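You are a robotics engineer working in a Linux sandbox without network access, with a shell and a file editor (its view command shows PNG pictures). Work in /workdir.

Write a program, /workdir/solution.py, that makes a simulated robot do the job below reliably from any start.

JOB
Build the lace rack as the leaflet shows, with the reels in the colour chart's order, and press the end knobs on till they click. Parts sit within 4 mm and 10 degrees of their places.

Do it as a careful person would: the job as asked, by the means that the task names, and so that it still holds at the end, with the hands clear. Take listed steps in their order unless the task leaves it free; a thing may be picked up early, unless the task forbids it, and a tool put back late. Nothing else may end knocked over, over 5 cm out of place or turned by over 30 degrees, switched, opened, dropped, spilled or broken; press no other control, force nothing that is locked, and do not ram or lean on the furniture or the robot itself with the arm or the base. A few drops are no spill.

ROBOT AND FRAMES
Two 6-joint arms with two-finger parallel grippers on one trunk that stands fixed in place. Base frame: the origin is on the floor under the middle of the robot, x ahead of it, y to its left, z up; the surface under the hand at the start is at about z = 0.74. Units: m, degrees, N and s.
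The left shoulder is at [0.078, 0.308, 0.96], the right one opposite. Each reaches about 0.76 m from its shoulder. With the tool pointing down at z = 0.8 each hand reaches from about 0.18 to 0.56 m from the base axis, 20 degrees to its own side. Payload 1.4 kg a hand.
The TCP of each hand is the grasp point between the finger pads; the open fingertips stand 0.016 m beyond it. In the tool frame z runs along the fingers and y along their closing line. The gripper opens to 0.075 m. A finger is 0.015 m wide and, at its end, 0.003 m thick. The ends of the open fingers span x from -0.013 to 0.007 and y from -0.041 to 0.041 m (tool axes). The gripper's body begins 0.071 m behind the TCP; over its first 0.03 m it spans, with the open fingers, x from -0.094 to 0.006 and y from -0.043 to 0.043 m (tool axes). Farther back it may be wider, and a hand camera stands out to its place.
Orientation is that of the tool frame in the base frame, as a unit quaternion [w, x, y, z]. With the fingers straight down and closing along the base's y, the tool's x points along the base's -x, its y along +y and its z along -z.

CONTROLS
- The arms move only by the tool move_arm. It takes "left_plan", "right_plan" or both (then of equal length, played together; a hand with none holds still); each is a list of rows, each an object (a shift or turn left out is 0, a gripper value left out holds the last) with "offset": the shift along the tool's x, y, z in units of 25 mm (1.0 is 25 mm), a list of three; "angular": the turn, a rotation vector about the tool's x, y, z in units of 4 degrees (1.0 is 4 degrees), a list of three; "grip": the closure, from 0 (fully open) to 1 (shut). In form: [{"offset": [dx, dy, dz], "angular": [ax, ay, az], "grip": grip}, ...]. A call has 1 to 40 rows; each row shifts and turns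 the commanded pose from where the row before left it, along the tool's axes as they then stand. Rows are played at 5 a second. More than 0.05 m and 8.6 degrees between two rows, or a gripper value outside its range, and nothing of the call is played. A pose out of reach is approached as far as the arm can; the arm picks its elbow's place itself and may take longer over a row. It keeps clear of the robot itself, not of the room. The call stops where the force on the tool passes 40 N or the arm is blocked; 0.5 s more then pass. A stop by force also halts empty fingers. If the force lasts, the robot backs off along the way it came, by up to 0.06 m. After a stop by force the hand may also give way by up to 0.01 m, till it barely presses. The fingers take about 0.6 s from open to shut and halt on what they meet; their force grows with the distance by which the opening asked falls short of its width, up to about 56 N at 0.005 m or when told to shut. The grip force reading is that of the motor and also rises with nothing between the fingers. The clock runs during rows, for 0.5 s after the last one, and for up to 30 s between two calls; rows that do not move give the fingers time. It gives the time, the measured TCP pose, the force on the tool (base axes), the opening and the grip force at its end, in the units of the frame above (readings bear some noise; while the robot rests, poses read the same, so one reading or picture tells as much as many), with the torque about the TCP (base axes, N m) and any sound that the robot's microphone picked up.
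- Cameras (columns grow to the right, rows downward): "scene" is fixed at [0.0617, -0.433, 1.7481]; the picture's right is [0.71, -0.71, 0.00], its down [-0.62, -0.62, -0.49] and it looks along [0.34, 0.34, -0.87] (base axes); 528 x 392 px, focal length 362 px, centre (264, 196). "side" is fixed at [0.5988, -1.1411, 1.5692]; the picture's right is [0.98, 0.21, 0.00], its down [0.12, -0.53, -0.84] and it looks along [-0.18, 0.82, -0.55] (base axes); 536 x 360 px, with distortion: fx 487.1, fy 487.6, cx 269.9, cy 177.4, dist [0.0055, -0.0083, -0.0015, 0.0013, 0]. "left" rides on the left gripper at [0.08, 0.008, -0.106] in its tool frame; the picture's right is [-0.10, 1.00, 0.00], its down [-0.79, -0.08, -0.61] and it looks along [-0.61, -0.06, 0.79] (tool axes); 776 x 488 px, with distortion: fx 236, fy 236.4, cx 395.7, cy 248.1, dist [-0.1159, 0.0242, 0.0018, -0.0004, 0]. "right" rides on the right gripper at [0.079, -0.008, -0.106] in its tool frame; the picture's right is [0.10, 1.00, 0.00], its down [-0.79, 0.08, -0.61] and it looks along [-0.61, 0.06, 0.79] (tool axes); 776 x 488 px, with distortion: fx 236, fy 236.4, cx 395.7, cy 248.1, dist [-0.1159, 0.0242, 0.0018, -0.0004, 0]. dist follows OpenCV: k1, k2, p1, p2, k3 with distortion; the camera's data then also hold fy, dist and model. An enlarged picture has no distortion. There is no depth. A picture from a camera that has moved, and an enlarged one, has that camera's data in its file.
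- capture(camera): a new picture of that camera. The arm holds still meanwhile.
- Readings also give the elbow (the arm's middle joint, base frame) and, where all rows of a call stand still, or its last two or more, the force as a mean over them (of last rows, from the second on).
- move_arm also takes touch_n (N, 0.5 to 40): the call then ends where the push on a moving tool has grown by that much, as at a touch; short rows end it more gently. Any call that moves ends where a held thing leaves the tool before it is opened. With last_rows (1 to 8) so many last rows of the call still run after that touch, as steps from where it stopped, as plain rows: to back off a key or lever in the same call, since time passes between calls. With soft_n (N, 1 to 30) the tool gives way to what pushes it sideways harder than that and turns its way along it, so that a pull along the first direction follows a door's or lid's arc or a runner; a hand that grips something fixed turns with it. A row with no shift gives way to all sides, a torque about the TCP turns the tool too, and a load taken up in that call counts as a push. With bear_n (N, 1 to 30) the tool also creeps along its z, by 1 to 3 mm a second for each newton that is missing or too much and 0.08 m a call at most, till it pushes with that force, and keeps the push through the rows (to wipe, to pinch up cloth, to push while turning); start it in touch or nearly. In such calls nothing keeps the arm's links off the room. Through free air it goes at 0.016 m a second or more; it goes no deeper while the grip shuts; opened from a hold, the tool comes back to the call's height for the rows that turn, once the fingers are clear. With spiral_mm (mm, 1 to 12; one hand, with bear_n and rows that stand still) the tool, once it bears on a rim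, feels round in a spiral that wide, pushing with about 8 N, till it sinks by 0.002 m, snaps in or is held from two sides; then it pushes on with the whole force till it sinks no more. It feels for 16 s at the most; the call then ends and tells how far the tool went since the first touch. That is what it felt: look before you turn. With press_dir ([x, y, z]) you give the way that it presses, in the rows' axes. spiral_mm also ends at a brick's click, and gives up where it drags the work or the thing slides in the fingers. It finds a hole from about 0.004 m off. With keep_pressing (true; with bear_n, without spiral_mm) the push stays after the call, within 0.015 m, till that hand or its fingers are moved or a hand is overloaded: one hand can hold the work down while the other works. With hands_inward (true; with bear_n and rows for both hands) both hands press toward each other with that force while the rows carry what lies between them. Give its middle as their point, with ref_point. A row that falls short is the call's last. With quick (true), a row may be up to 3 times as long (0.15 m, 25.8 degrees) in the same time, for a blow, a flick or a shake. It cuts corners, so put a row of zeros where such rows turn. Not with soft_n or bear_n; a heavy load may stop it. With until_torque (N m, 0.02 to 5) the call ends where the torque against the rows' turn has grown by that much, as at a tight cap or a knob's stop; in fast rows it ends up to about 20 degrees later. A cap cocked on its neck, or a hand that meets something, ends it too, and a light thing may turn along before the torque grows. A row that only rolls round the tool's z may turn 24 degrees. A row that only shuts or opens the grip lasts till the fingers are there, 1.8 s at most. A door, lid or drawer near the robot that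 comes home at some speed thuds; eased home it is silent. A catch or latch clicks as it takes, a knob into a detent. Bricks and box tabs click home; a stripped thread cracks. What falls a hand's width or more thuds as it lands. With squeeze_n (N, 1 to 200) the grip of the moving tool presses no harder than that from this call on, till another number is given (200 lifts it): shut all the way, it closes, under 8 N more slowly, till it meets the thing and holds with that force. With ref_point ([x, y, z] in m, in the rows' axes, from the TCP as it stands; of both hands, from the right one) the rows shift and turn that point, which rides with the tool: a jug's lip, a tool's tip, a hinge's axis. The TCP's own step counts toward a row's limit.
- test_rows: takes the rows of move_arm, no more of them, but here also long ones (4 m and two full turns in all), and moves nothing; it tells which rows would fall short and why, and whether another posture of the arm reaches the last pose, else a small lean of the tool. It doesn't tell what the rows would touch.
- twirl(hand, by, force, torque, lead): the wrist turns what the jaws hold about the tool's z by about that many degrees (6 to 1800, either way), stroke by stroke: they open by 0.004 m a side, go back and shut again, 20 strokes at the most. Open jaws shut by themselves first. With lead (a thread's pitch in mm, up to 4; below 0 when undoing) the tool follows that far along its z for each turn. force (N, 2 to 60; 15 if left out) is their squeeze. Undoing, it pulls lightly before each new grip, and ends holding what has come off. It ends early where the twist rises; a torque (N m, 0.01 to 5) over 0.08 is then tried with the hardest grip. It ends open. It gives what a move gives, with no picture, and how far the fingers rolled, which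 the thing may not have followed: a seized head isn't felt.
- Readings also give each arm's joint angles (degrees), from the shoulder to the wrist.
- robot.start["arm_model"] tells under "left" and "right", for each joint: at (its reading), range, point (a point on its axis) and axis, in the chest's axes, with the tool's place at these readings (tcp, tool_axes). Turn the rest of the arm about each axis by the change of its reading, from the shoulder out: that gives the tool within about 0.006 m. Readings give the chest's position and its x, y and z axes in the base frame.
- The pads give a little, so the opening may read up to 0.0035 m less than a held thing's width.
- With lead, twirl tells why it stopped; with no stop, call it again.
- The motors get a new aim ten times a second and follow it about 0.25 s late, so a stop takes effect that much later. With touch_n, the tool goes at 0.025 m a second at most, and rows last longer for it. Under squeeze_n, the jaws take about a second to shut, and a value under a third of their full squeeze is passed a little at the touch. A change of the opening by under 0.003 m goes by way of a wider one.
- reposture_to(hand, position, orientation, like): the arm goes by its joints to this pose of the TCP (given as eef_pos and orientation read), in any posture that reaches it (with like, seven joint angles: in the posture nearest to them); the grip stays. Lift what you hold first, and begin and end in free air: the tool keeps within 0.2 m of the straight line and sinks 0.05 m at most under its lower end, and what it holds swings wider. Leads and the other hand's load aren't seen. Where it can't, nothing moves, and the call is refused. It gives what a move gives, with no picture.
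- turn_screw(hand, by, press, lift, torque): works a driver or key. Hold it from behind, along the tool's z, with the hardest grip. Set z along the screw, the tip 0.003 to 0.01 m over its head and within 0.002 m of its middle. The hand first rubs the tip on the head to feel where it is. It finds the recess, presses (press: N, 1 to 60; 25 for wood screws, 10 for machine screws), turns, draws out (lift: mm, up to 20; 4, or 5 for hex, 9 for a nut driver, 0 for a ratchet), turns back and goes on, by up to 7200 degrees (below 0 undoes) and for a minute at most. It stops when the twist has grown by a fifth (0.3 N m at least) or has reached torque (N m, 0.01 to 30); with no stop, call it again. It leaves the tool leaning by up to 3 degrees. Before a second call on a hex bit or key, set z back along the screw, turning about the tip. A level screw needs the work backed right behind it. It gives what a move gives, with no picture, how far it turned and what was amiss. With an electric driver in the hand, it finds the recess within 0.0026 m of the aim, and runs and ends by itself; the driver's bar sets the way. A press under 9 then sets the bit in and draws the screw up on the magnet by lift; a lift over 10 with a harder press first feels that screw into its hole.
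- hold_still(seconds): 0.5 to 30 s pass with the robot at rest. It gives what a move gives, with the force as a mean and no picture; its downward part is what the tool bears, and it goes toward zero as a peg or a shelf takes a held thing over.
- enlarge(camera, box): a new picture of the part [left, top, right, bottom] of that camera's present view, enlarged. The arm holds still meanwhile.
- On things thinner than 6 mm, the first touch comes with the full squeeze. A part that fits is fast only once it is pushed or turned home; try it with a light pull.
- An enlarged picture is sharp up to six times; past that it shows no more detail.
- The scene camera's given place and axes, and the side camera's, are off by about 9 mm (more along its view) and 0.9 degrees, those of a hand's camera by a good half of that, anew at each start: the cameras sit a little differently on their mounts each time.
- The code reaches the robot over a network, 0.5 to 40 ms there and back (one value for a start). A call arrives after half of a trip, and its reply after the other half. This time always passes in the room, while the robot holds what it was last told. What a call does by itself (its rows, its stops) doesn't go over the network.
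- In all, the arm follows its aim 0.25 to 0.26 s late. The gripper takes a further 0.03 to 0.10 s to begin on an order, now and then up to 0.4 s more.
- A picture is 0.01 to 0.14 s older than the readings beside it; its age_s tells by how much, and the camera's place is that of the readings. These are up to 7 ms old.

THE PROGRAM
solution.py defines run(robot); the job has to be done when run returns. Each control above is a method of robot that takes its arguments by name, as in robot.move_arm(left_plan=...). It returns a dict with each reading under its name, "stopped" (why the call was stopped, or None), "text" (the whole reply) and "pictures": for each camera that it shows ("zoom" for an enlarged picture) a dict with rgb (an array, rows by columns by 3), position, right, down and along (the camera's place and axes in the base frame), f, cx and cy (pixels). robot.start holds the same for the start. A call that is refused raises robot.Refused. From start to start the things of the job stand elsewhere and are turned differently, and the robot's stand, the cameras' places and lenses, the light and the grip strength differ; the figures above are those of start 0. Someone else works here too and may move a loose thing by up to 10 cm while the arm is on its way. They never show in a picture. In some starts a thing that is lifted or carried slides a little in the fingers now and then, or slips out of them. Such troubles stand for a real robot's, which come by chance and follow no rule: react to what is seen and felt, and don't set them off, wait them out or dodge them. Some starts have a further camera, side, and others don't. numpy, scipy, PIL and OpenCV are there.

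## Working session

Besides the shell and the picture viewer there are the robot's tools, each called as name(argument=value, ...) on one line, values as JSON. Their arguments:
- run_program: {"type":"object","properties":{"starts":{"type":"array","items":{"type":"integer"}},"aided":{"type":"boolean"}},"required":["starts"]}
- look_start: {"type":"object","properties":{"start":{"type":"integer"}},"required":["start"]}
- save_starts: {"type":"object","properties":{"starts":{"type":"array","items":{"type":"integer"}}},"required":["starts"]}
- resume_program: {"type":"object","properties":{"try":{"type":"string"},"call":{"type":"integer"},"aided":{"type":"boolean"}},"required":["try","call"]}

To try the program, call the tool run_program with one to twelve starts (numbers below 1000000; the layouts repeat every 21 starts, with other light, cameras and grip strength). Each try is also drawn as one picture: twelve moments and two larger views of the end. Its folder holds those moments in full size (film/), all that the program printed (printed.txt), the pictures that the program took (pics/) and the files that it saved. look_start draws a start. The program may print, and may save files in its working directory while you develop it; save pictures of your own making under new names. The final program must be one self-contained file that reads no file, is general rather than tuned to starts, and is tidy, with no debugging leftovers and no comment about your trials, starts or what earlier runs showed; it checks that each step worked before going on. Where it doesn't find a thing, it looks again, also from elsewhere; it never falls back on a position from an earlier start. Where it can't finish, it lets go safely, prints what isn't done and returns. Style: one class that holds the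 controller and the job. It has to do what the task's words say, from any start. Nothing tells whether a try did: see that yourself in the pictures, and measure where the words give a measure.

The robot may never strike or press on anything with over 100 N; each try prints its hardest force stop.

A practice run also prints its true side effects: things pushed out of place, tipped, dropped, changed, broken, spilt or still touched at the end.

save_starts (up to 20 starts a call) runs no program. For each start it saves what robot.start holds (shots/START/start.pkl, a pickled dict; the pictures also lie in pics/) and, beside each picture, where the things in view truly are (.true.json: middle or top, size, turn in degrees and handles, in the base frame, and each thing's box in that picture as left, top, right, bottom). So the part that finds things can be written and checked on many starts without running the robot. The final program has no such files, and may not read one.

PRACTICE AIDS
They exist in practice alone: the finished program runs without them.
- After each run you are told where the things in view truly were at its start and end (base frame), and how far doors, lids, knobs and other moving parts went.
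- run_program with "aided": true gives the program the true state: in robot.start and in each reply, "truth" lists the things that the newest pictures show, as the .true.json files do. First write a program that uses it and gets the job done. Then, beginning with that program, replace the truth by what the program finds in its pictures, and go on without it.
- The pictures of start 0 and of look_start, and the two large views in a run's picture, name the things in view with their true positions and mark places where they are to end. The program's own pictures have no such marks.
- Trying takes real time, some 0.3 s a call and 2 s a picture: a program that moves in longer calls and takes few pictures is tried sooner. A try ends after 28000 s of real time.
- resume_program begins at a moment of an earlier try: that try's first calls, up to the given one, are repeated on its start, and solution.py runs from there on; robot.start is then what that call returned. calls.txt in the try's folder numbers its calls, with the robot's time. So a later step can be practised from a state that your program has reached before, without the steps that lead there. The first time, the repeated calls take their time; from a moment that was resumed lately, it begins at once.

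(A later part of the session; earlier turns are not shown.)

```bash
cd /workdir; sed -n 290,545p dev/src/10_geom.py
```

```text
def reel_shape():
    edges, cylinders = turned([(-9, 29), (-7.8, 29), (-7.8, 27.6), (7.8, 27.6), (7.8, 29), (9, 29)], 40)
    for side in (1, -1):
        face = (side, 0)
        edges += [circle(side * 9, 13.5, face, face, 20, 0), circle(side * 9, 7, face, (0, -1), 16)]
    return shape(edges[:2] + edges[4:], [drum(-9, 9, 27)], hoops((-9, 9), 29, 12), cylinders, 0.3)


def tray_shape(length, width, cradles, content, marks):
    """A board of these half sizes, with a content's solids and some of its edges in each cradle."""
    edges = [np.c_[mark[:, :3] + cradle, mark[:, 3:]] for cradle in cradles for mark in marks]
    for out, along, half, span in ((X, Y, length, width), (-X, Y, length, width), (Y, X, width, length),
                                   (-Y, X, width, length)):
        for z, other in ((6, Z), (0, -Z)):
            edges.append(straight(out * half - along * span + z * Z, out * half + along * span + z * Z, out, other,
                                  int(span / 4)))
    return shape(edges, [box((-length, length), (-width, width), (0, 6))], rim(length, width),
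                 contents=[moved(each, pose(cradle)) for cradle in cradles for each in content.solids])


def knob_shape():
    edges, cylinders = turned([(-10.5, 7.5), (-6.5, 11.3), (10.5, 11.3)], 28, [0])
    return shape(edges, [drum(-8.5, 10.5, 11)], hoops((-10.5, 10.5), 11.3), cylinders, 0.1)


@lru_cache(maxsize=64)
def finger_shape(width):
    """The fingers' outline as their own camera sees it, with the solids of the whole gripper."""
    edges, solids, skin, face = [], [box((-96, 7), (-62, 62), (-300, -59))], [], X - Z
    inner = ((16, -6, 3), (4, -16, 5), (-11, -27, 7.7), (-38, -45, 19.5), (-66, -90, 28))
    for side in (1, -1):
        def at(x, y, z):
            return x, side * (width / MM / 2 + y), z

        for a, b, count in (((6, 0.3, 16), (6, 3.07, 16), 4), ((6, 3.07, 16), (9.3, 5.9, -15.4), 14),
                            ((9.3, 5.9, -15.4), (12.6, 12.4, -40), 16), ((6, 0.3, 16), (-4.8, 0.3, 16), 5),
                            ((-4.8, 0.3, 16), (-16, 0.3, 4), 6), ((-16, 0.3, 4), (-26.5, 0.3, -12), 8),
                            ((-26.5, 0.3, -12), (-39.2, 0.3, -32), 10)):
            edges.append(straight(at(*a), at(*b), face, face, count, 0))
        for pair in zip(inner, inner[1:]):
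            solids.append(solid([at(x, y, z) for z, far, thick in pair for x in (6, far) for y in (0, thick)]))
        for z in np.linspace(16, -66, 10):
            far, thick = (np.interp(-z, [-row[0] for row in inner], [row[k] for row in inner]) for k in (1, 2))
            skin += [at(x, y, z) for x in np.linspace(6, far, 4) for y in (0, thick)]
    body = lattice(np.linspace(-94, 6, 6), np.linspace(-43, 43, 5), (-71, -101))
    camera = np.vstack([lattice((66, 94), (-20, 0, 20), (-120, -92)), lattice((25, 45), [0], [-104])])
    wrist = hoops((-190, -150, -120), 52, 10)[:, [1, 2, 0]] - LINKS[5]
    return shape(edges, solids, np.vstack([np.array(skin) * MM, body, camera, wrist]))


SHAPES = {'base': base_shape(), 'upright': upright_shape(), **dict.fromkeys(RODS, rod_shape()),
          **dict.fromkeys(REELS, reel_shape()), **dict.fromkeys(KNOBS, knob_shape()),
          'reel tray': tray_shape(116, 136.5, CRADLES['reel tray'], reel_shape(),
                                  [circle(x, 29, (x, 0), (0, 1), 14) for x in (-9, 9)]),
          'rod tray': tray_shape(60, 87, CRADLES['rod tray'], rod_shape(),
                                 [straight((-48, y, 0), (65, y, 0), Z, Z, 8, 0) for y in (-4, 4)]
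                                 + [straight((-65, y, 0), (-49, y, 0), Z, Z, 8, 0) for y in (-10.5, 10.5)]
                                 + [circle(x, 10, (x + 57, 0), (0, 1), 30) for x in (-65, -49)])}
TABLE_SOLID = box((-500, 1500), (-1500, 1500), (0, TABLE / MM))


def distance(points, solids):
    """How far each point lies outside the nearest solid, at the least."""
    return (solids[..., :3] @ points.T + solids[..., 3:]).max(1).min(0)


def hidden(points, eye, solids):
    """Which points have a solid between them and the eye."""
    start = solids[..., :3] @ points.T + solids[..., 3:]
    rate = (solids[..., :3] @ eye + solids[..., 3])[..., None] - start
    cut = -start / np.where(np.abs(rate) < 1e-12, 1e-12, rate)
    enter, leave = np.where(rate < 0, cut, 0).max(1), np.where(rate < 0, 1, cut).min(1)
    return (np.minimum(leave, 1) > np.maximum(enter, 0)).any(0)


# ---------------------------------------------------------------- pictures

def project(view, points):
    """The pixels of points in the camera's axes; points out of the view go to (-1, -1)."""
    depth = np.maximum(points[..., 2], 0.01)
    x, y = points[..., 0] / depth, points[..., 1] / depth
    k1, k2, p1, p2, k3 = view.dist
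    square = np.minimum(x * x + y * y, 6)
    gain = 1 + square * (k1 + square * (k2 + square * k3))
    u = view.fx * (x * gain + 2 * p1 * x * y + p2 * (square + 2 * x * x)) + view.cx
    v = view.fy * (y * gain + 2 * p2 * x * y + p1 * (square + 2 * y * y)) + view.cy
    height, width = view.rgb.shape[:2]
    inside = (points[..., 2] > 0.02) & (square < 5) & (u > 2) & (u < width - 3) & (v > 2) & (v < height - 3)
    return np.where(inside[..., None], np.stack([u, v], -1), -1)


def steps_across(view, pixels, normals, reach):
    """For each pixel the four strongest colour steps along its normal: their offsets and weights."""
    stride = 2.0 ** max(-1, np.ceil(np.log2(reach / 24)))
    if stride not in view.blurred:
        view.blurred[stride] = cv2.GaussianBlur(np.sqrt(view.rgb.astype(np.float32) + 8), (0, 0), max(0.7, stride))
    offsets = np.arange(-reach - 2 * stride, reach + 2.1 * stride, stride)
    across = pixels[:, None] + offsets[:, None] * normals[:, None]
    profile = 0
    for aside in (-3 * stride, 0, 3 * stride):
        grid = (across + aside * (normals[:, None, ::-1] * [1, -1])).astype(np.float32)
        profile = profile + cv2.remap(view.blurred[stride], grid[..., 0], grid[..., 1], cv2.INTER_LINEAR,
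                                      borderMode=cv2.BORDER_REPLICATE) / 3
    slope = norm(profile[:, 4:] - profile[:, :-4], axis=2) / 2
    peaks = np.where((slope[:, 1:-1] > slope[:, :-2]) & (slope[:, 1:-1] >= slope[:, 2:]), slope[:, 1:-1], 0)
    rows, best = np.arange(len(pixels))[:, None], np.argsort(-peaks, 1)[:, :4]
    before, top, after = (slope[rows, best + k] for k in range(3))
    fine = np.clip(0.5 * (before - after) / np.minimum(before - 2 * top + after, -1e-6), -0.5, 0.5)
    strength = peaks[rows, best]
    weights = strength ** 2 / (strength ** 2 + 0.15 ** 2) * np.sqrt(strength / (strength[:, :1] + 1e-6))
    return offsets[best + 3] + stride * fine, weights


def fit_steps(rates, offsets, weights, centre, start, widths):
    """Robust least squares: rates @ z meets one offset of each row, with z a unit normal about centre."""
    z = start
    for width in widths:
        likely = weights * np.exp(-0.5 * ((offsets - (rates @ z)[:, None]) / width) ** 2)
        share = likely / (likely.sum(1, keepdims=True) + 0.1) / (2 * width) ** 2
        information = rates.T @ (rates * share.sum(1)[:, None])
        z = np.linalg.solve(information + np.eye(len(z)), rates.T @ (share * offsets).sum(1) + centre)
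    return SimpleNamespace(z=z, information=information, support=likely.max(1),
                           score=likely.max(1).sum() - 0.5 * np.sum((z - centre) ** 2))


def fit_edges(view, model, placed, prior, solids, rng):
    """Moves a model, placed in the camera's axes with this covariance, onto the picture's edges."""
    root, z, reach = np.linalg.cholesky(prior), np.zeros(6), None
    own = model.filled + [0, 0, 0, 0.7 * MM]
    while True:
        frame = placed @ nudge(root @ z)
        eye = inv(frame)[:3, 3]
        edges = np.vstack([model.edges, numbered([e for each in model.cylinders for e in flanks(*each, eye)], 1000)])
        sight = eye - edges[:, :3]
        one, other = (edges[:, 6:9] * sight).sum(1) > 0, (edges[:, 9:12] * sight).sum(1) > 0
        edges = edges[(one | other) & ((edges[:, 12] == 0) | (one != other))]
        points = apply(frame, edges[:, :3])
        pixels, ahead = project(view, points), project(view, points + 1e-5 * edges[:, 3:6] @ frame[:3, :3].T)
        shown = (pixels[:, 0] > 0) & (ahead[:, 0] > 0)
        if solids is not None:
            shown &= ~hidden(edges[:, :3], eye, own) & ~hidden(points, np.zeros(3), solids)
        if shown.sum() < 10:
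            return None
        edges, points, pixels = edges[shown], points[shown], pixels[shown]
        normals = unit(ahead[shown] - pixels)[:, ::-1] * [1, -1]
        pull = np.stack([((project(view, points + 1e-6 * axis) - pixels) * normals).sum(1) * 1e6
                         for axis in frame[:3, :3].T], 1).clip(-1e5, 1e5)
        rates = np.c_[pull, np.cross(edges[:, :3], pull)] @ root
        finest = max(0.6, 0.15 * MM * view.fx / np.median(points[:, 2]))
        starts = [np.zeros(6)]
        if reach is None:
            reach = np.clip(3 * np.percentile(norm(rates, axis=1), 80), 8 * finest, 90)
            trials = rng.normal(size=(500, 6)) * rng.uniform(0.3, 1.4, (500, 1))
            offsets, weights = steps_across(view, pixels, normals, reach)
            misses = offsets[::2] - (trials @ rates[::2].T)[..., None]
            starts += list(trials[np.argsort(-(weights[::2] / (1 + (8 * misses / reach) ** 2)).max(2).sum(1))[:6]])
        else:
            offsets, weights = steps_across(view, pixels, normals, reach)
        widths = np.geomspace(max(reach / 5, 1.4 * finest), max(reach / 16, finest), 7)
        fit = max((fit_steps(rates, offsets, weights, -z, start, widths) for start in starts), key=lambda f: f.score)
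        if reach <= 4 * finest:
            break
        z, reach = z + fit.z, max(reach / 2.5, 4 * finest)
    # Each edge may lie a little off the model as a whole, so that thin parts tell little about their distance.
    slack = (edges[:, 13:] == np.unique(edges[:, 13])) * (0.15 * MM * view.fx / points[:, 2:])
    none = np.zeros(slack.shape[1])
    fit = fit_steps(np.c_[rates, slack], offsets, weights, np.r_[-z, none], np.r_[fit.z, none], [finest] * 3)
    z, both, back = z + fit.z[:6], fit.information, inv(root)
    information = both[:6, :6] - both[:6, 6:] @ np.linalg.solve(both[6:, 6:] + np.eye(len(none)), both[6:, :6])
    return SimpleNamespace(pose=placed @ nudge(root @ z), information=back.T @ information @ back, pull=back.T @ z,
                           surprise=norm(z), support=fit.support.mean(), count=len(pixels), pixels=pixels,
                           supports=fit.support, slack=(edges[:, 13], slack @ fit.z[6:] * points[:, 2] / view.fx / MM))


def tints(rgb):
    logs = np.log(rgb.astype(np.float32) + 4)
    return np.stack([logs[..., 0] - logs[..., 1], logs[..., 2] - logs[..., 1], logs.mean(-1)], -1)


def likeness(seen, colours):
    """How surely each pixel has one of these colours rather than the table's, from 0 to 1."""
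    alike = 0
    for colour in colours:
        tint = np.array(TINTS[colour], np.float32)
        play = 0.05 + 0.22 * norm(tint[:2])
        alike = np.maximum(alike, np.exp(-0.5 * np.square((seen - tint) / np.float32([play, play, 0.3])).sum(-1)))
    table = np.exp(-0.5 * np.square((seen - np.float32([0, 0, -0.15])) / np.float32([0.04, 0.04, 0.3])).sum(-1))
    return alike / (alike + table + 0.1)


def on_table(spot):
    """The pose of a spot (x, y, yaw) on the table."""
    return pose((spot[0], spot[1], TABLE), Z * spot[2])


def turns(name):
    """The turns that leave a part as it is."""
    if name in ('base', 'upright'):
        return [np.eye(4)]
    rolls = [spin(X, angle) for angle in range(0, 360, 10)]
    return rolls + [spin(Z, 180) @ roll for roll in rolls if name in REELS]


def holds(name):
    """The tool's poses in a part's axes for carrying it, best first, with the widths in mm between the fingers."""
    if name == 'base':
        return [(downward((SLOT + 20.4 * MM, 0, WALL), yaw, tilt), 12) for tilt in (0, 15, -15, 25) for yaw in (90, -90)]
    if name == 'upright':
        return [(downward((0, 10 * MM, 121 * MM), 90, tilt), 28) for tilt in (15, 28, 40)]
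    if name in RODS:
        return [(downward((13 * MM, 0, 9 * MM), 180, -20), 8)]
    if name in REELS:
        return [(downward(28 * MM * Z, 90) @ pose(3 * MM * X), 18), (spin(Y, 125) @ pose(-14 * MM * Z), 58)]
    return [(spin(Y, 90 + lean) @ pose(-11.5 * MM * Z), 22) for lean in (0, -20, -35, -45, 45)]


PRESSING_HOLDS = [(pose(-14 * MM * X) @ spin(Y, 123), 22)]


def rests(name):
    """The ways in which a part may lie, the one in which it is laid out first."""
    if name in RODS:
        return [pose(24 * MM * Z), pose(7 * MM * Z) @ spin(Y, 3)]
    if name in REELS:
        return [pose(34 * MM * Z), pose(REEL_HALF * Z) @ spin(Y, 90)]
    if name in KNOBS:
        return [pose(KNOB_HALF * Z) @ spin(Y, angle) for angle in (90, 0)]
    return [np.eye(4)]


def likely_spots(name, rest, view, count, rng):
    """The spots at which a part's silhouette best covers its colour in a picture, with their scores."""
    solids, corners = moved(SHAPES[name].filled, rest), apply(rest, SHAPES[name].edges[:, :3])
    size = np.ptp(corners, axis=0).max()
    margin = np.clip(size / 12, 8 * MM, 18 * MM)
    cloud = rng.uniform(corners.min(0) - margin, corners.max(0) + margin, (6000, 3))
    depth = distance(cloud, solids)
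    probes = np.stack([cloud[depth < -MM][:48], cloud[(depth > margin / 3) & (depth < margin)][:48]], 1).reshape(-1, 3)
    eyes = [[0.35 * np.array([np.cos(a) * np.cos(e), np.sin(a) * np.cos(e), np.sin(e)])
             for e in np.arange(5, 90, 10) * DEG] for a in np.arange(0, 360, 15) * DEG]
    covered = np.array([[hidden(3 * probes - 2 * eye, eye, solids) for eye in row] for row in eyes])
    chart = np.where(view.free, likeness(view.tints, FINISH[name]), -1)

    def sample(points):
        pixels = np.rint(project(view, apply(inv(view.camera), points))).astype(int)
        return np.where(pixels[..., 0] > 0, chart[pixels[..., 1], pixels[..., 0]], -1)

    def score(spots, used):
        place = np.c_[spots[:, :2], np.full(len(spots), TABLE)]
        flat = np.exp(1j * spots[:, 2:]) * (probes[:used, 0] + 1j * probes[:used, 1])
        values = sample(place[:, None] + np.stack([flat.real, flat.imag, 0 * flat.real + probes[:used, 2]], -1))
        eye = unit(view.camera[:3, 3] - place)
        around = np.rint((np.arctan2(eye[:, 1], eye[:, 0]) - spots[:, 2]) / (15 * DEG)).astype(int) % 24
        inside = covered[around, (np.arcsin(eye[:, 2]) / (10 * DEG)).astype(int).clip(0, 8), :used]
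```

```bash
cd /workdir; cat dev/src/30_motion.py dev/src/40_find.py
```

```text
    # ------------------------------------------------------------ moving

    def send(self, **plans):
        """Plays rows for one hand or both, and returns the reply."""
        count = max(len(rows) for rows in plans.values())
        for first in range(0, count, 40):
            reply = self.robot.move_arm(**{hand + '_plan': (rows + [{}] * count)[first:min(first + 40, count)]
                                           for hand, rows in plans.items()})
            self.heard += ' '.join(line for line in reply['text'].splitlines() if 'heard' in line)
            for hand in SIDE if reply['stopped'] else plans:
                arm, tool = self.arms[hand], self.read_tool(reply, hand)
                self.take_joints(hand, inverse(hand, tool))
                arm.width = min(reply[hand + '_grip_width'], OPEN)
                if reply['stopped'] and hand in plans:
                    arm.command, arm.sense, arm.push = tool, np.zeros(6), np.zeros(6)
            if reply['stopped']:
                raise Trouble('the arm stopped: %s' % reply['stopped'])
        return reply

    def rows_along(self, hand, path, push):
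        """The rows that lead the joints along a path, allowing for their friction and the load.

        The tool's push on what it touches changes evenly to the given force, which a torque may follow.
        """
        arm = self.arms[hand]
        anchor, rows, push = arm.joints, [], np.r_[push, np.zeros(6)][:6]
        weight = SHAPES[arm.held].weight if arm.held else 0
        middle = apply(self.where(arm.held, hand), SHAPES[arm.held].middle) if arm.held else np.zeros(3)
        for i, joints in enumerate(path):
            moving = np.abs(joints - anchor) > 0.08 * DEG
            arm.sense, anchor = np.where(moving, np.sign(joints - anchor), arm.sense), np.where(moving, joints, anchor)
            tool, motion = forward(hand, joints)
            force, torque = (arm.push + (push - arm.push) * (i + 1) / len(path)).reshape(2, 3) @ tool[:3, :3]
            load = weight * tool[2, :3]
            lead = arm.lead.mean(0) + arm.sense * (arm.lead[1] - arm.lead[0]) / 2
            aim = joints + lead + motion.T @ np.r_[force + load, torque + np.cross(middle, load)] / STIFFNESS
            rows += self.rows_to(hand, forward(hand, np.clip(aim, LOWEST - 3 * DEG, HIGHEST + 3 * DEG))[0])
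        arm.push = push
        return rows

    def play(self, hand, path, push=None):
        """Follows a path of the joints. With no push given it lies in free air, where the friction is learnt."""
        arm = self.arms[hand]
        stirred = np.abs(np.array(path) - arm.joints).max(0) > 0.08 * DEG
        reply = self.send(**{hand: self.rows_along(hand, path, 0 if push is None else push)})
        if push is None:
            miss = np.clip(path[-1] - arm.joints, -1.5 * DEG, 1.5 * DEG) * stirred
            arm.lead += miss * np.where(arm.sense == [[-1], [1]], 0.7, 0.35)
            half = np.clip((arm.lead[1] - arm.lead[0]) / 2, 0.5 * LAG, 1.4 * LAG)
            arm.lead = np.clip(arm.lead.mean(0), -3 * DEG, 3 * DEG) + np.array([-half, half])
        return reply

    def rows_to(self, hand, goal):
        arm = self.arms[hand]
        step = gap(arm.command, goal)
        count = int(max(norm(step[:3]) / 0.048, norm(step[3:]) / (8.3 * DEG))) + 1
        arm.command = goal
        return [{'offset': [float(v) for v in step[:3] @ pose(turn=step[3:] * i / count)[:3, :3] / count / 0.025],
                 'angular': [float(v) for v in step[3:] / count / (4 * DEG)]} for i in range(count)]

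    def line(self, hand, goal, pace=15 * MM, push=None):
        """Moves the tool straight to a pose, by about pace a row."""
        start = self.where(hand)
        step = gap(start, goal)
        count = int(max(norm(step[:3]), 0.2 * norm(step[3:])) / pace) + 2
        path = [self.joints_for(hand, start @ nudge(step * part)) for part in eased(count)]
        return self.play(hand, np.clip(path, LOWEST - 2 * DEG, HIGHEST + 2 * DEG), push)

    def settle(self, hand, goal, point=(0, 0, 0), within=1.5 * MM):
        """Corrects until a point that rides with the tool is where the goal pose puts it."""
        point = np.asarray(point, float)
        for _ in range(4):
            if norm(apply(self.where(hand), point) - apply(goal, point)) < within:
                break
            self.play(hand, [self.joints_for(hand, goal)])

    def grip(self, hand, width):
        """Opens the fingers to a width, or shuts them with 0, and returns the width that they have then."""
        self.arms[hand].shut = not width
        self.send(**{hand: [{'grip': float(1 - min(width / OPEN, 1))}]})
        return self.arms[hand].width

    def skin(self, hand, width=None):
        """Points on the hand and on what it holds, in the tool's axes."""
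        arm = self.arms[hand]
        points = finger_shape(arm.width if width is None else width).skin
        return np.vstack([points, apply(self.where(arm.held, hand), SHAPES[arm.held].skin)]) if arm.held else points

    def travel(self, hand, goal, pace=28 * MM):
        """Goes by the joints to a pose or to joint angles, arching over whatever stands in the way."""
        arm = self.arms[hand]
        start, end = arm.joints, np.clip(goal if goal.ndim == 1 else self.joints_for(hand, goal), LOWEST, HIGHEST)
        points, solids = self.skin(hand), np.vstack([self.solids([arm.held]), self.hand_solids(OTHER[hand])])

        def room(joints):
            return distance(apply(self.tool_at(hand, joints), points), solids).min()

        def way(parts, lift):
            rise = np.minimum(1, 5 * np.minimum(parts, 1 - parts))
            across = np.clip((parts - 0.08) / 0.84, 0, 1) if lift else parts
            path = start + across[:, None] * (end - start)
            path[:, 1] -= lift * DEG * np.sin(rise * np.pi / 2)
            return path

        parts = np.linspace(0, 1, 21)
        wanted = np.minimum(25 * MM, np.minimum(room(start) + 0.1 * parts, room(end) + 0.1 * (1 - parts)) - 2 * MM)
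        best = -np.inf, 0
        for lift in (0, 6, 12, 18, 25, 32):
            best = max(best, (min(room(joints) - need for joints, need in zip(way(parts, lift), wanted)), -lift))
            if best[0] >= 0:
                break
        tools = [forward(hand, joints)[0] for joints in way(parts, -best[1])]
        steps = np.array([gap(a, b) for a, b in zip(tools, tools[1:])])
        length = np.r_[0, np.cumsum(np.maximum(norm(steps[:, :3], axis=1), 0.28 * norm(steps[:, 3:], axis=1)) + 1e-6)]
        count = int(length[-1] / pace) + 3
        self.play(hand, way(np.interp(eased(count) * length[-1], length, parts), -best[1]))

    def park(self, hand):
        rest = np.array([25 * SIDE[hand], -8, 100, 76, 0, 25 * SIDE[hand]]) * DEG
        if np.abs(self.arms[hand].joints - rest).max() > 5 * DEG:
            self.travel(hand, rest)


    # ------------------------------------------------------------ finding

    def sweep(self, hand, aside=0):
        """Pictures of the hand's side of the table. The first time, the fingers show how the camera sits."""
        arm, side, views, fingers = self.arms[hand], SIDE[hand], [], []
        self.grip(hand, OPEN)
        window = self.window(hand, apply(self.where(hand), finger_shape(OPEN).edges[:, :3]), 25)
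        for x, y, yaw, tilt in ((0.29, 0.4, 5, 10), (0.43, 0.34, 65, 5), (0.3, 0.06, -10, 10), (0.41, 0.17, -65, 5)):
            self.travel(hand, downward((x, (y + 0.1 * aside) * side, 1.01), (yaw - 25 * aside) * side, tilt))
            views.append(self.picture(hand))
            if arm.table is None:
                fingers.append(self.picture(hand, window))
        if arm.table is None:
            fingers[-1].rgb = np.max([view.rgb for view in fingers], 0)
            self.measure(fingers[-1], hand)
            points = lattice(np.arange(250, 560, 10), np.arange(-500, 600, 10), [TABLE / MM])
            seen = np.vstack([self.tints_at(view, points) for view in views])
            arm.table = np.median(seen[seen[:, 2] > np.percentile(seen[:, 2], 60)], 0)
        self.park(hand)
        return views

    def watch(self, hand, point, yaw, tilt, away):
        """Points a hand's camera at a point from this far away, leaning more if the arm is too short."""
        camera = self.arms[hand].mount[:3, 3] + away * spin(Y, -18)[:3, 2]
        tools = [downward(point, yaw, tilt + more) @ pose(-camera) for more in (0, 6, 12, 18)]
        self.travel(hand, max(tools, key=lambda tool: min(leeway(self.joints_for(hand, tool)), 10)))

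    def look_round(self, place):
        """Pictures of a place on the table from three sides."""
        hand, views = 'left' if place[1] > 0 else 'right', []
        self.grip(hand, OPEN)
        for turn in (-50, 0, 50):
            yaw = np.arctan2(place[1] - 0.3 * SIDE[hand], place[0] - 0.06) / DEG + turn
            self.watch(hand, (place[0], place[1], TABLE), yaw, 5, 0.36)
            views.append(self.picture(hand))
        self.park(hand)
        return views

    def camera_of(self, view):
        return self.tool_at(view.hand, view.joints) @ self.where((view.hand, 'camera'), view.hand)

    def tints_at(self, view, points):
        pixels = np.rint(project(view, apply(inv(self.camera_of(view)), points))).astype(int)
        return tints(view.rgb[pixels[:, 1], pixels[:, 0]][pixels[:, 0] > 0])

    @contextmanager
    def back_at(self, view):
        """Takes the estimate of an arm back to the moment of a picture."""
        arm = self.arms[view.hand]
        joints, width, arm.width = arm.joints, arm.width, view.width
        self.take_joints(view.hand, view.joints)
        yield
        self.take_joints(view.hand, joints)
        arm.width = width

    def prepare(self, view, blanked):
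        """Gives a picture its colours, and blanks the fingers and these parts."""
        view.camera, view.tints = self.camera_of(view), tints(view.rgb) - self.arms[view.hand].table
        fingers = finger_shape(view.width).skin[:-39]
        bodies = [apply(self.where(view.hand, (view.hand, 'camera')), half) for half in
                  (fingers[fingers[:, 1] > 0], fingers[fingers[:, 1] < 0], fingers[fingers[:, 2] < -0.05])]
        bodies += [apply(inv(view.camera) @ self.where(name), SHAPES[name].edges[:, :3]) for name in blanked]
        free = np.ones(view.rgb.shape[:2], np.uint8)
        for body in bodies:
            pixels = project(view, body)
            if (pixels[:, 0] > 0).sum() > 2:
                cv2.fillConvexPoly(free, cv2.convexHull(pixels[pixels[:, 0] > 0].astype(np.int32)), 0)
        view.free = free > 0

    def try_spot(self, name, frame, first, views, keep=False):
        """How well a part's edges fit two pictures near this pose. Only with keep are the fits taken."""
        saved = self.state.copy(), self.cover.copy(), dict(self.parent), dict(self.local), set(self.known)
        level, supports = pose(frame[:3, 3]), []
        self.put(name, None, frame, spread((7, 7, 3 if name in REELS + RODS else 0.5), (0.2, 0.2, 5)), level)
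        for view in sorted(views, key=lambda view: (view is not first, norm(view.camera[:3, 3] - frame[:3, 3]))):
            with self.back_at(view):
                fit = self.match(view, name)
                if view is first:
                    self.loosen(name, spread((40, 40, 0), (0, 0, 8)), level)
                if fit and fit.count > len(SHAPES[name].edges) / 8:
                    supports.append(fit.support)
                    if fit.support > 0.45:
                        self.accept(fit)
            if len(supports) == 2:
                break
        fitted = self.where(name)
        if not keep:
            self.state, self.cover, self.parent, self.local, self.known = saved
        return np.mean((supports + [0.45, 0.45])[:2]), fitted

    def find(self, names, views, ways=1):
        """Searches pictures for parts of one kind, in so many ways of lying. Tells whether all were found."""
        name, missing, seen, ranked = names[0], list(names), [], []
        self.known -= set(names)
        beneath = {'base', *CRADLES} if name in REELS + RODS else set()
        for view in views:
            self.prepare(view, self.known - beneath)
            for rest in rests(name)[:ways]:
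                seen += [(score, on_table(spot) @ rest, view)
                         for score, spot in likely_spots(name, rest, view, 2 + 2 * len(names), self.rng) if score > 0.2]
        for score, frame, view in sorted(seen, key=lambda each: -each[0])[:12 * len(names)]:
            support, fitted = self.try_spot(name, frame, view, views)
            ranked.append((score + 2 * support, fitted, frame, view))
        for merit, fitted, frame, view in sorted(ranked, key=lambda each: -each[0]):
            self.note('  candidate', name, merit, spot_of(fitted) * [1000, 1000, 1 / DEG])
            points = apply(fitted, SHAPES[name].skin) + 4 * MM * Z
            taken = self.known - beneath and np.percentile(distance(points, self.solids(beneath)[:-1]), 20) < 3 * MM
            if missing and merit > (1.85 if name in KNOBS else 1.55) and not taken:
                self.try_spot(missing.pop(0), frame, view, views, True)
        return not missing

    def colour_of(self, frame, views):
        """The colour of the lace on a reel at this pose."""
        seen = []
        for view in views:
            eye = apply(inv(frame), self.camera_of(view)[:3, 3])
            lace = hoops((-2.5, 0, 2.5), 27.6, 36)
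            points = apply(frame, lace[(unit(eye - lace) * lace * (Y + Z)).sum(1) > 0.4 * 27.6 * MM])
            points = points[points[:, 2] > frame[2, 3] + 10 * MM]
            fingers = moved(finger_shape(view.width).solids, self.tool_at(view.hand, view.joints)) - [0, 0, 0, 4 * MM]
            points = points[~hidden(points, self.camera_of(view)[:3, 3], fingers)]
            seen.append(self.tints_at(view, points) - self.arms[view.hand].table)
        seen = np.vstack(seen)
        return np.median(seen, 0) if len(seen) else np.zeros(3)

    def fill_trays(self, views):
        """Tells the reels in their tray apart, and notes the rods in theirs."""
        frames = [self.where('reel tray') @ pose(cradle) for cradle in CRADLES['reel tray']]
        near = sorted(views, key=lambda view: norm(self.camera_of(view)[:3, 3] - self.where('reel tray')[:3, 3]))
        colours = np.array([self.colour_of(frame, near[:2]) for frame in frames])
        unlike = norm((colours[:, None] - [TINTS[reel] for reel in REELS]) * [1, 1, 0.4], axis=2)
        for slot, reel in zip(*linear_sum_assignment(unlike)):
            self.put(REELS[reel], 'reel tray', pose(CRADLES['reel tray'][slot]), spread((2, 1, 1), (0.1, 1, 2)))
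            self.note('  reel', REELS[reel], unlike[slot, reel], np.sort(unlike[slot])[:2] * 100)
        for rod, cradle in zip(RODS, CRADLES['rod tray']):
            self.put(rod, 'rod tray', pose(cradle), spread((2, 1.5, 1), (0.1, 0.5, 1.5)))

    def survey(self):
        """Finds the large parts and the trays, and those knobs that can be seen."""
        for hand in SIDE:
            self.park(hand)
        views = {hand: self.sweep(hand) for hand in SIDE}
        if not self.find(['base'], views['left'][2:]):
            self.search('base')
        for view in views['right'][::-1] + views['left'][:2]:
            with self.back_at(view):
                self.measure(view, 'base', 0.6)
        for name, hand in (('upright', 'left'), ('reel tray', 'right'), ('rod tray', 'left')):
            if not self.find([name], views[hand]):
                views[hand] = self.search(name)
        self.fill_trays(views['left'] + views['right'])
        self.find(KNOBS, views['left'] + views['right'][2:])

    def search(self, name):
        """Seeks a part round its last place, then over the whole table. Returns the pictures that show it."""
        self.clear_hands()
        if name in self.parent:
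            views = self.look_round(self.where(name)[:3, 3])
            tray = self.parent[name]
            if tray in CRADLES and self.follow_tray(tray, views):
                self.known.add(name)
                return views
            if self.find([name], views, 2):
                return views
        for aside in (0, 1):
            for hand in sorted(SIDE, reverse='reel' in name or name in REELS):
                views = self.sweep(hand, aside)
                if self.find([name], views, 2):
                    return views
        raise Trouble('the %s is nowhere to be seen' % name)

    def follow_tray(self, tray, views):
        """Finds a tray again, and tells whether it has been moved with what lies in it."""
        before, known = self.where(tray), set(self.known)
        self.known -= {name for name in known if self.parent[name] == tray}
        found = self.find([tray], views)
        self.known = known
        if found and tray == 'reel tray' and self.where(tray)[:3, 0] @ before[:3, 0] < 0:
            self.put(tray, None, self.where(tray) @ spin(Z, 180), spread((4, 4, 0.5), (0.2, 0.2, 2)))
        return found and norm(gap(before, self.where(tray)) * [1, 1, 1, 0, 0, 0.1]) > 12 * MM

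    def check_ends(self, view, rod):
        """Makes sure, from a close picture, that a rod's head is at the end where it is thought to be."""
        view.camera, frame = self.camera_of(view), self.where(rod)
        (one, _), (other, fitted) = (self.try_spot(rod, frame @ spin(Z, turn), view, [view]) for turn in (0, 180))
        self.note('  ends', one, other)
        if other > one:
            self.put(rod, None, fitted, spread(3, (0.1, 1, 2)))
            raise Trouble('the %s lies the other way round' % rod)
```

```bash
cd /workdir; sed -n 1,250p dev/src/50_job.py
```

```text
    # ------------------------------------------------------------ taking and letting go

    def note(self, *words):
        pass

    def ease(self, hand, tool, points, solids):
        """How comfortable a tool pose is: below 0 it is out of reach or hits something."""
        reach = leeway(self.joints_for(hand, tool)) / 15
        room = distance(apply(tool, points), solids).min() / (8 * MM) if reach > 0 else reach
        return min(reach, room, 1) * (1.2 + 0.15 * min(abs(reach), 2) - 0.4 * tool[2, 2])

    def best_turn(self, hand, name, frames, hold, width, touching=()):
        """The turn of a part in itself with which a hold is easiest at all these poses, and its ease."""
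        points, solids = finger_shape(width).skin, self.solids([name, *touching])
        eases = [min(self.ease(hand, frame @ turn @ hold, points, solids) for frame in frames) for turn in turns(name)]
        return turns(name)[int(np.argmax(eases))], max(eases)

    def best_hold(self, hand, name, options, frame=None):
        """The ease, tool pose and width of the first hold that is easy on a part, or else of the easiest."""
        frame, found = self.where(name) if frame is None else frame, []
        for hold, width in options:
            turn, ease = self.best_turn(hand, name, [frame, pose(65 * MM * Z) @ frame], hold, min(width + 20, 75) * MM)
            found.append((ease, turn @ hold, width * MM))
            if ease > 0.9:
                break
        return max(found, key=lambda each: each[0])

    def take(self, hand, name, grasp, width):
        """Comes down on a part, looking twice, and shuts the fingers on it."""
        self.grip(hand, width + 20 * MM)
        self.travel(hand, pose(65 * MM * Z) @ self.where(name) @ grasp)
        view = self.close_up(hand, [name])
        if name in RODS:
            self.check_ends(view, name)
        if not self.measure(view, name):
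            self.lose(name)
        self.line(hand, pose(25 * MM * Z) @ self.where(name) @ grasp)
        if not self.look(hand, [name]):
            self.lose(name)
        self.line(hand, self.where(name) @ grasp, 8 * MM)
        self.settle(hand, self.where(name) @ grasp, within=2 * MM)
        self.note('at grasp', name, gap(self.where(name) @ grasp, self.where(hand)))
        if abs(self.grip(hand, 0) - width + MM) > 4.5 * MM:
            self.note('BAD WIDTH', self.arms[hand].width)
            self.lose(name)

    def pick(self, hand, name, options=None):
        """Takes a part and lifts it."""
        arm = self.arms[hand]
        if name not in self.known:
            self.search(name)
        ease, grasp, width = self.best_hold(hand, name, options or holds(name))
        self.note('PICK', name, hand, ease)
        if ease < -0.5:
            raise Trouble('the %s hand cannot get at the %s' % (hand, name))
        self.take(hand, name, grasp, width)
        arm.held, arm.origin = name, self.where(name)
        self.attach(name, hand, inv(grasp), np.array([1, 0, 1, 0, 1, 0]))
        self.loosen(name, spread((1, 0.5, 1), (1.5, 2.5, 1.5)), self.where(hand))
        self.line(hand, pose(45 * MM * Z) @ self.where(hand), 10 * MM)
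        if not self.look(hand, [name]):
            self.note('UNSEEN IN HAND', name)

    def tool_for(self, hand, parent, local):
        """The tool pose that puts the held part at a pose in a parent's axes."""
        return self.where(parent) @ local @ self.where(hand, self.arms[hand].held)

    def turn_for(self, hand, parent, places, touching=()):
        """The turn of the held part in itself that is easiest for the arm at these places, and its ease."""
        arm = self.arms[hand]
        frames = [self.where(parent) @ place for place in places]
        return self.best_turn(hand, arm.held, frames, self.where(hand, arm.held), arm.width, touching)

    def let_go(self, hand, parent, doubt, more=20 * MM):
        """Opens the fingers by so much, and leaves the held part to a parent."""
        arm = self.arms[hand]
        name, arm.held, arm.way_out = arm.held, None, None
        self.attach(name, parent)
        self.loosen(name, doubt)
        self.grip(hand, arm.width + more)

    def withdraw(self, hand, far=45 * MM):
        """Draws an empty hand back along its fingers."""
        if hand == 'left':
            self.steadied = None
        if self.arms[hand].shut:
            self.grip(hand, self.arms[hand].width + 20 * MM)
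        self.line(hand, self.where(hand) @ pose(-far * Z))

    def set_down(self, hand, frame):
        """Puts what a hand holds down at this pose."""
        name = self.arms[hand].held
        above = pose(45 * MM * Z) @ frame
        turn = self.turn_for(hand, None, [frame, above])[0]
        self.travel(hand, self.tool_for(hand, None, above @ turn))
        self.look(hand, ['base', name])
        self.lead_to(hand, None, pose(-2 * MM * Z) @ frame @ turn, push=0)
        self.let_go(hand, None, spread(1, 1))
        self.put(name, None, frame, spread((3, 3, 0.5), (0.2, 0.2, 2)), pose(frame[:3, 3]))
        self.line(hand, pose(50 * MM * Z) @ self.where(hand))
        if not self.look(hand, [name]):
            self.lose(name)

    def clear_hands(self):
        """Takes both hands out of the work, puts back what they hold, and parks them."""
        for hand in ('right', 'left'):
            arm = self.arms[hand]
            try:
                if arm.held and arm.width < 2 * MM:
                    self.known.discard(arm.held)
                    self.let_go(hand, None, spread(0, 0))
                if arm.held:
                    if arm.way_out is not None:
                        self.line(hand, arm.way_out, 8 * MM, 0)
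                    self.set_down(hand, arm.origin)
                elif self.where(hand)[2, 3] < TABLE + 0.19:
                    self.withdraw(hand)
            except Trouble as trouble:
                print('while clearing the %s hand: %s' % (hand, trouble))
            if not arm.held:
                self.park(hand)

    def miss(self, name, parent, local, point=(0, 0, 0)):
        """How far a point of a part is from where the pose local would put it, in the parent's axes."""
        return apply(self.where(name, parent), np.array(point)) - apply(local, np.array(point))

    def lead_to(self, hand, parent, local, pace=8 * MM, push=None):
        """Moves the held part straight to a pose in a parent's axes."""
        tool = self.tool_for(hand, parent, local)
        if leeway(self.joints_for(hand, tool)) < -4:
            raise Trouble('the %s hand cannot bring the %s to its place' % (hand, self.arms[hand].held))
        self.line(hand, tool, pace, push)

    def bring(self, hand, parent, local):
        """Carries the held part to a pose before its place, which is also its way out of there."""
        self.travel(hand, self.tool_for(hand, parent, local))
        self.arms[hand].way_out = self.where(hand)

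    def line_up(self, hand, parent, local, point, across, within):
        """Corrects until the held part's leading point is in line."""
        for _ in range(4):
            self.lead_to(hand, parent, local)
            miss = self.miss(self.arms[hand].held, parent, local, point)
            self.note('  line up', miss / MM)
            if norm(miss * across) < within:
                break

    # ------------------------------------------------------------ making room

    def move_knob(self, name, wish, way=None):
        """Stands a knob near a wished place: clear of the base's way, or else where it can be taken for pressing."""
        hand = max(SIDE, key=lambda hand: self.best_hold(hand, name, holds(name))[0])
        self.park(OTHER[hand])
        self.pick(hand, name)
        places = lattice(np.arange(280, 540, 15), np.arange(-300, 560, 15), [TABLE / MM])
        places = places[distance(places + 3 * MM * Z, self.solids([name])[:-1]) > 30 * MM]
        if way is not None:
            places = places[[room_round_base(way, place[None]).min() > 40 * MM for place in places]]
        best = 0, None
        for place in places[np.argsort(norm(places[:, :2] - wish, axis=1))[:60]]:
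            frame = pose(place) @ rests(name)[0]
            ease = self.turn_for(hand, None, [frame, pose(45 * MM * Z) @ frame])[1]
            if way is None and ease > best[0]:
                ease = min(ease, self.best_hold('right', name, PRESSING_HOLDS, frame)[0])
            best = max(best, (ease, frame), key=lambda each: each[0])
            if ease > 0.9:
                break
        if best[1] is None:
            raise Trouble('there is no room for the %s' % name)
        self.note('knob to', best[1][:2, 3] / MM, best[0])
        self.set_down(hand, best[1])
        self.park(hand)

    def drag_base(self, way):
        """Slides the base along a way as far as one grip on its wall allows, bearing a part of its weight."""
        def span(option):
            free = np.array([leeway(self.joints_for(option[0], on_table(spot) @ option[1])) for spot in way] + [0])
            count = int(np.argmax(free < 8))
            return count + free[:count].min(initial=20) / 21

        def left_to(spot):
            move = spot - spot_of(self.where('base'))
            return np.r_[move[:2], ((move[2] + np.pi) % (2 * np.pi) - np.pi) * radius]

        hand, hold, width = max(((hand, *hold) for hold in holds('base') for hand in SIDE), key=span)
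        count, radius, drag = int(span((hand, hold))), 0.11, 6
        if count < 2:
            raise Trouble('the base is out of reach')
        self.note('DRAG', hand, count, len(way))
        self.park(OTHER[hand])
        self.take(hand, 'base', hold, width * MM)
        self.attach('base', hand, inv(hold), np.array([1, 0, 1, 0, 1, 0]))
        try:
            for spot in [*way[2:count - 1:2], way[count - 1], way[count - 1]]:
                move, tool = left_to(spot), self.where(hand)
                if norm(move) < 6 * MM:
                    continue
                force = drag * unit(move) * [1, 1, 0]
                torque = np.cross(self.where('base')[:3, 3] - tool[:3, 3], force)[2] + drag * unit(move)[2] * radius
                push = np.r_[force + 13 * Z, 0, 0, torque]
                reply = self.line(hand, on_table(spot) @ self.where(hand, 'base'), 6 * MM, push)
                drag = np.clip(drag + 120 * left_to(spot) @ unit(move), 1, 15)
                self.note('  dragged', move / MM, left_to(spot) / MM, float(drag), gap(on_table(spot_of(self.where('base'))), self.where('base')), reply[hand + '_force'], self.arms[hand].width)
            self.line(hand, on_table(spot_of(self.where('base'))) @ self.where(hand, 'base'), 3 * MM, 0)
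        finally:
            self.put('base', None, on_table(spot_of(self.where('base'))), spread((8, 8, 0.5), (0.2, 0.2, 4)))
        self.withdraw(hand, 90 * MM)
        self.check_base(hand)

    def check_base(self, hand):
        self.watch(hand, self.where('base')[:3, 3], -30 * SIDE[hand], 15, 0.36)
        if not self.look(hand, ['base']):
            self.lose('base')
        self.true('base')

    # ------------------------------------------------------------ the steps

    def place_base(self):
        """Brings the base to where both hands can work on it."""
        for _ in range(9):
            if 'base' not in self.known:
                self.search('base')
            way = plan_slide(spot_of(self.where('base')), self.outline(['upright', *CRADLES, *RODS, *REELS]),
                             self.outline(KNOBS))
            self.note('WAY', len(way), way[0] * [1000, 1000, 1 / DEG], way[-1] * [1000, 1000, 1 / DEG])
            if len(way) == 1:
                return
            blocking = [knob for knob in KNOBS if room_round_base(way, self.outline([knob])).min() < 12 * MM]
            if blocking:
                self.move_knob(blocking[0], self.where(blocking[0])[:2, 3], way)
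            else:
                self.drag_base(way)
        raise Trouble('the base does not get to its place')

    def seat_upright(self):
        """Sets the low end's corner into the slot, draws it against the slot's end and lowers the rest."""
        def at(along, height, lean):
            return pose((SLOT, along * MM, WALL + height * MM)) @ spin(X, lean)

        home, both = pose((SLOT, 0, PLATE)), ['base', 'upright']
        self.place_base()
        self.park('right')
        self.pick('left', 'upright')
        self.watch('right', apply(self.where('base'), home[:3, 3] + 20 * MM * Z), 70, 45, 0.36)
        if not self.look('right', ['base']):
            self.lose('base')
        self.bring('left', 'base', at(5, 30, 3))
        for _ in range(4):
            for height in (16, 9.5):
```

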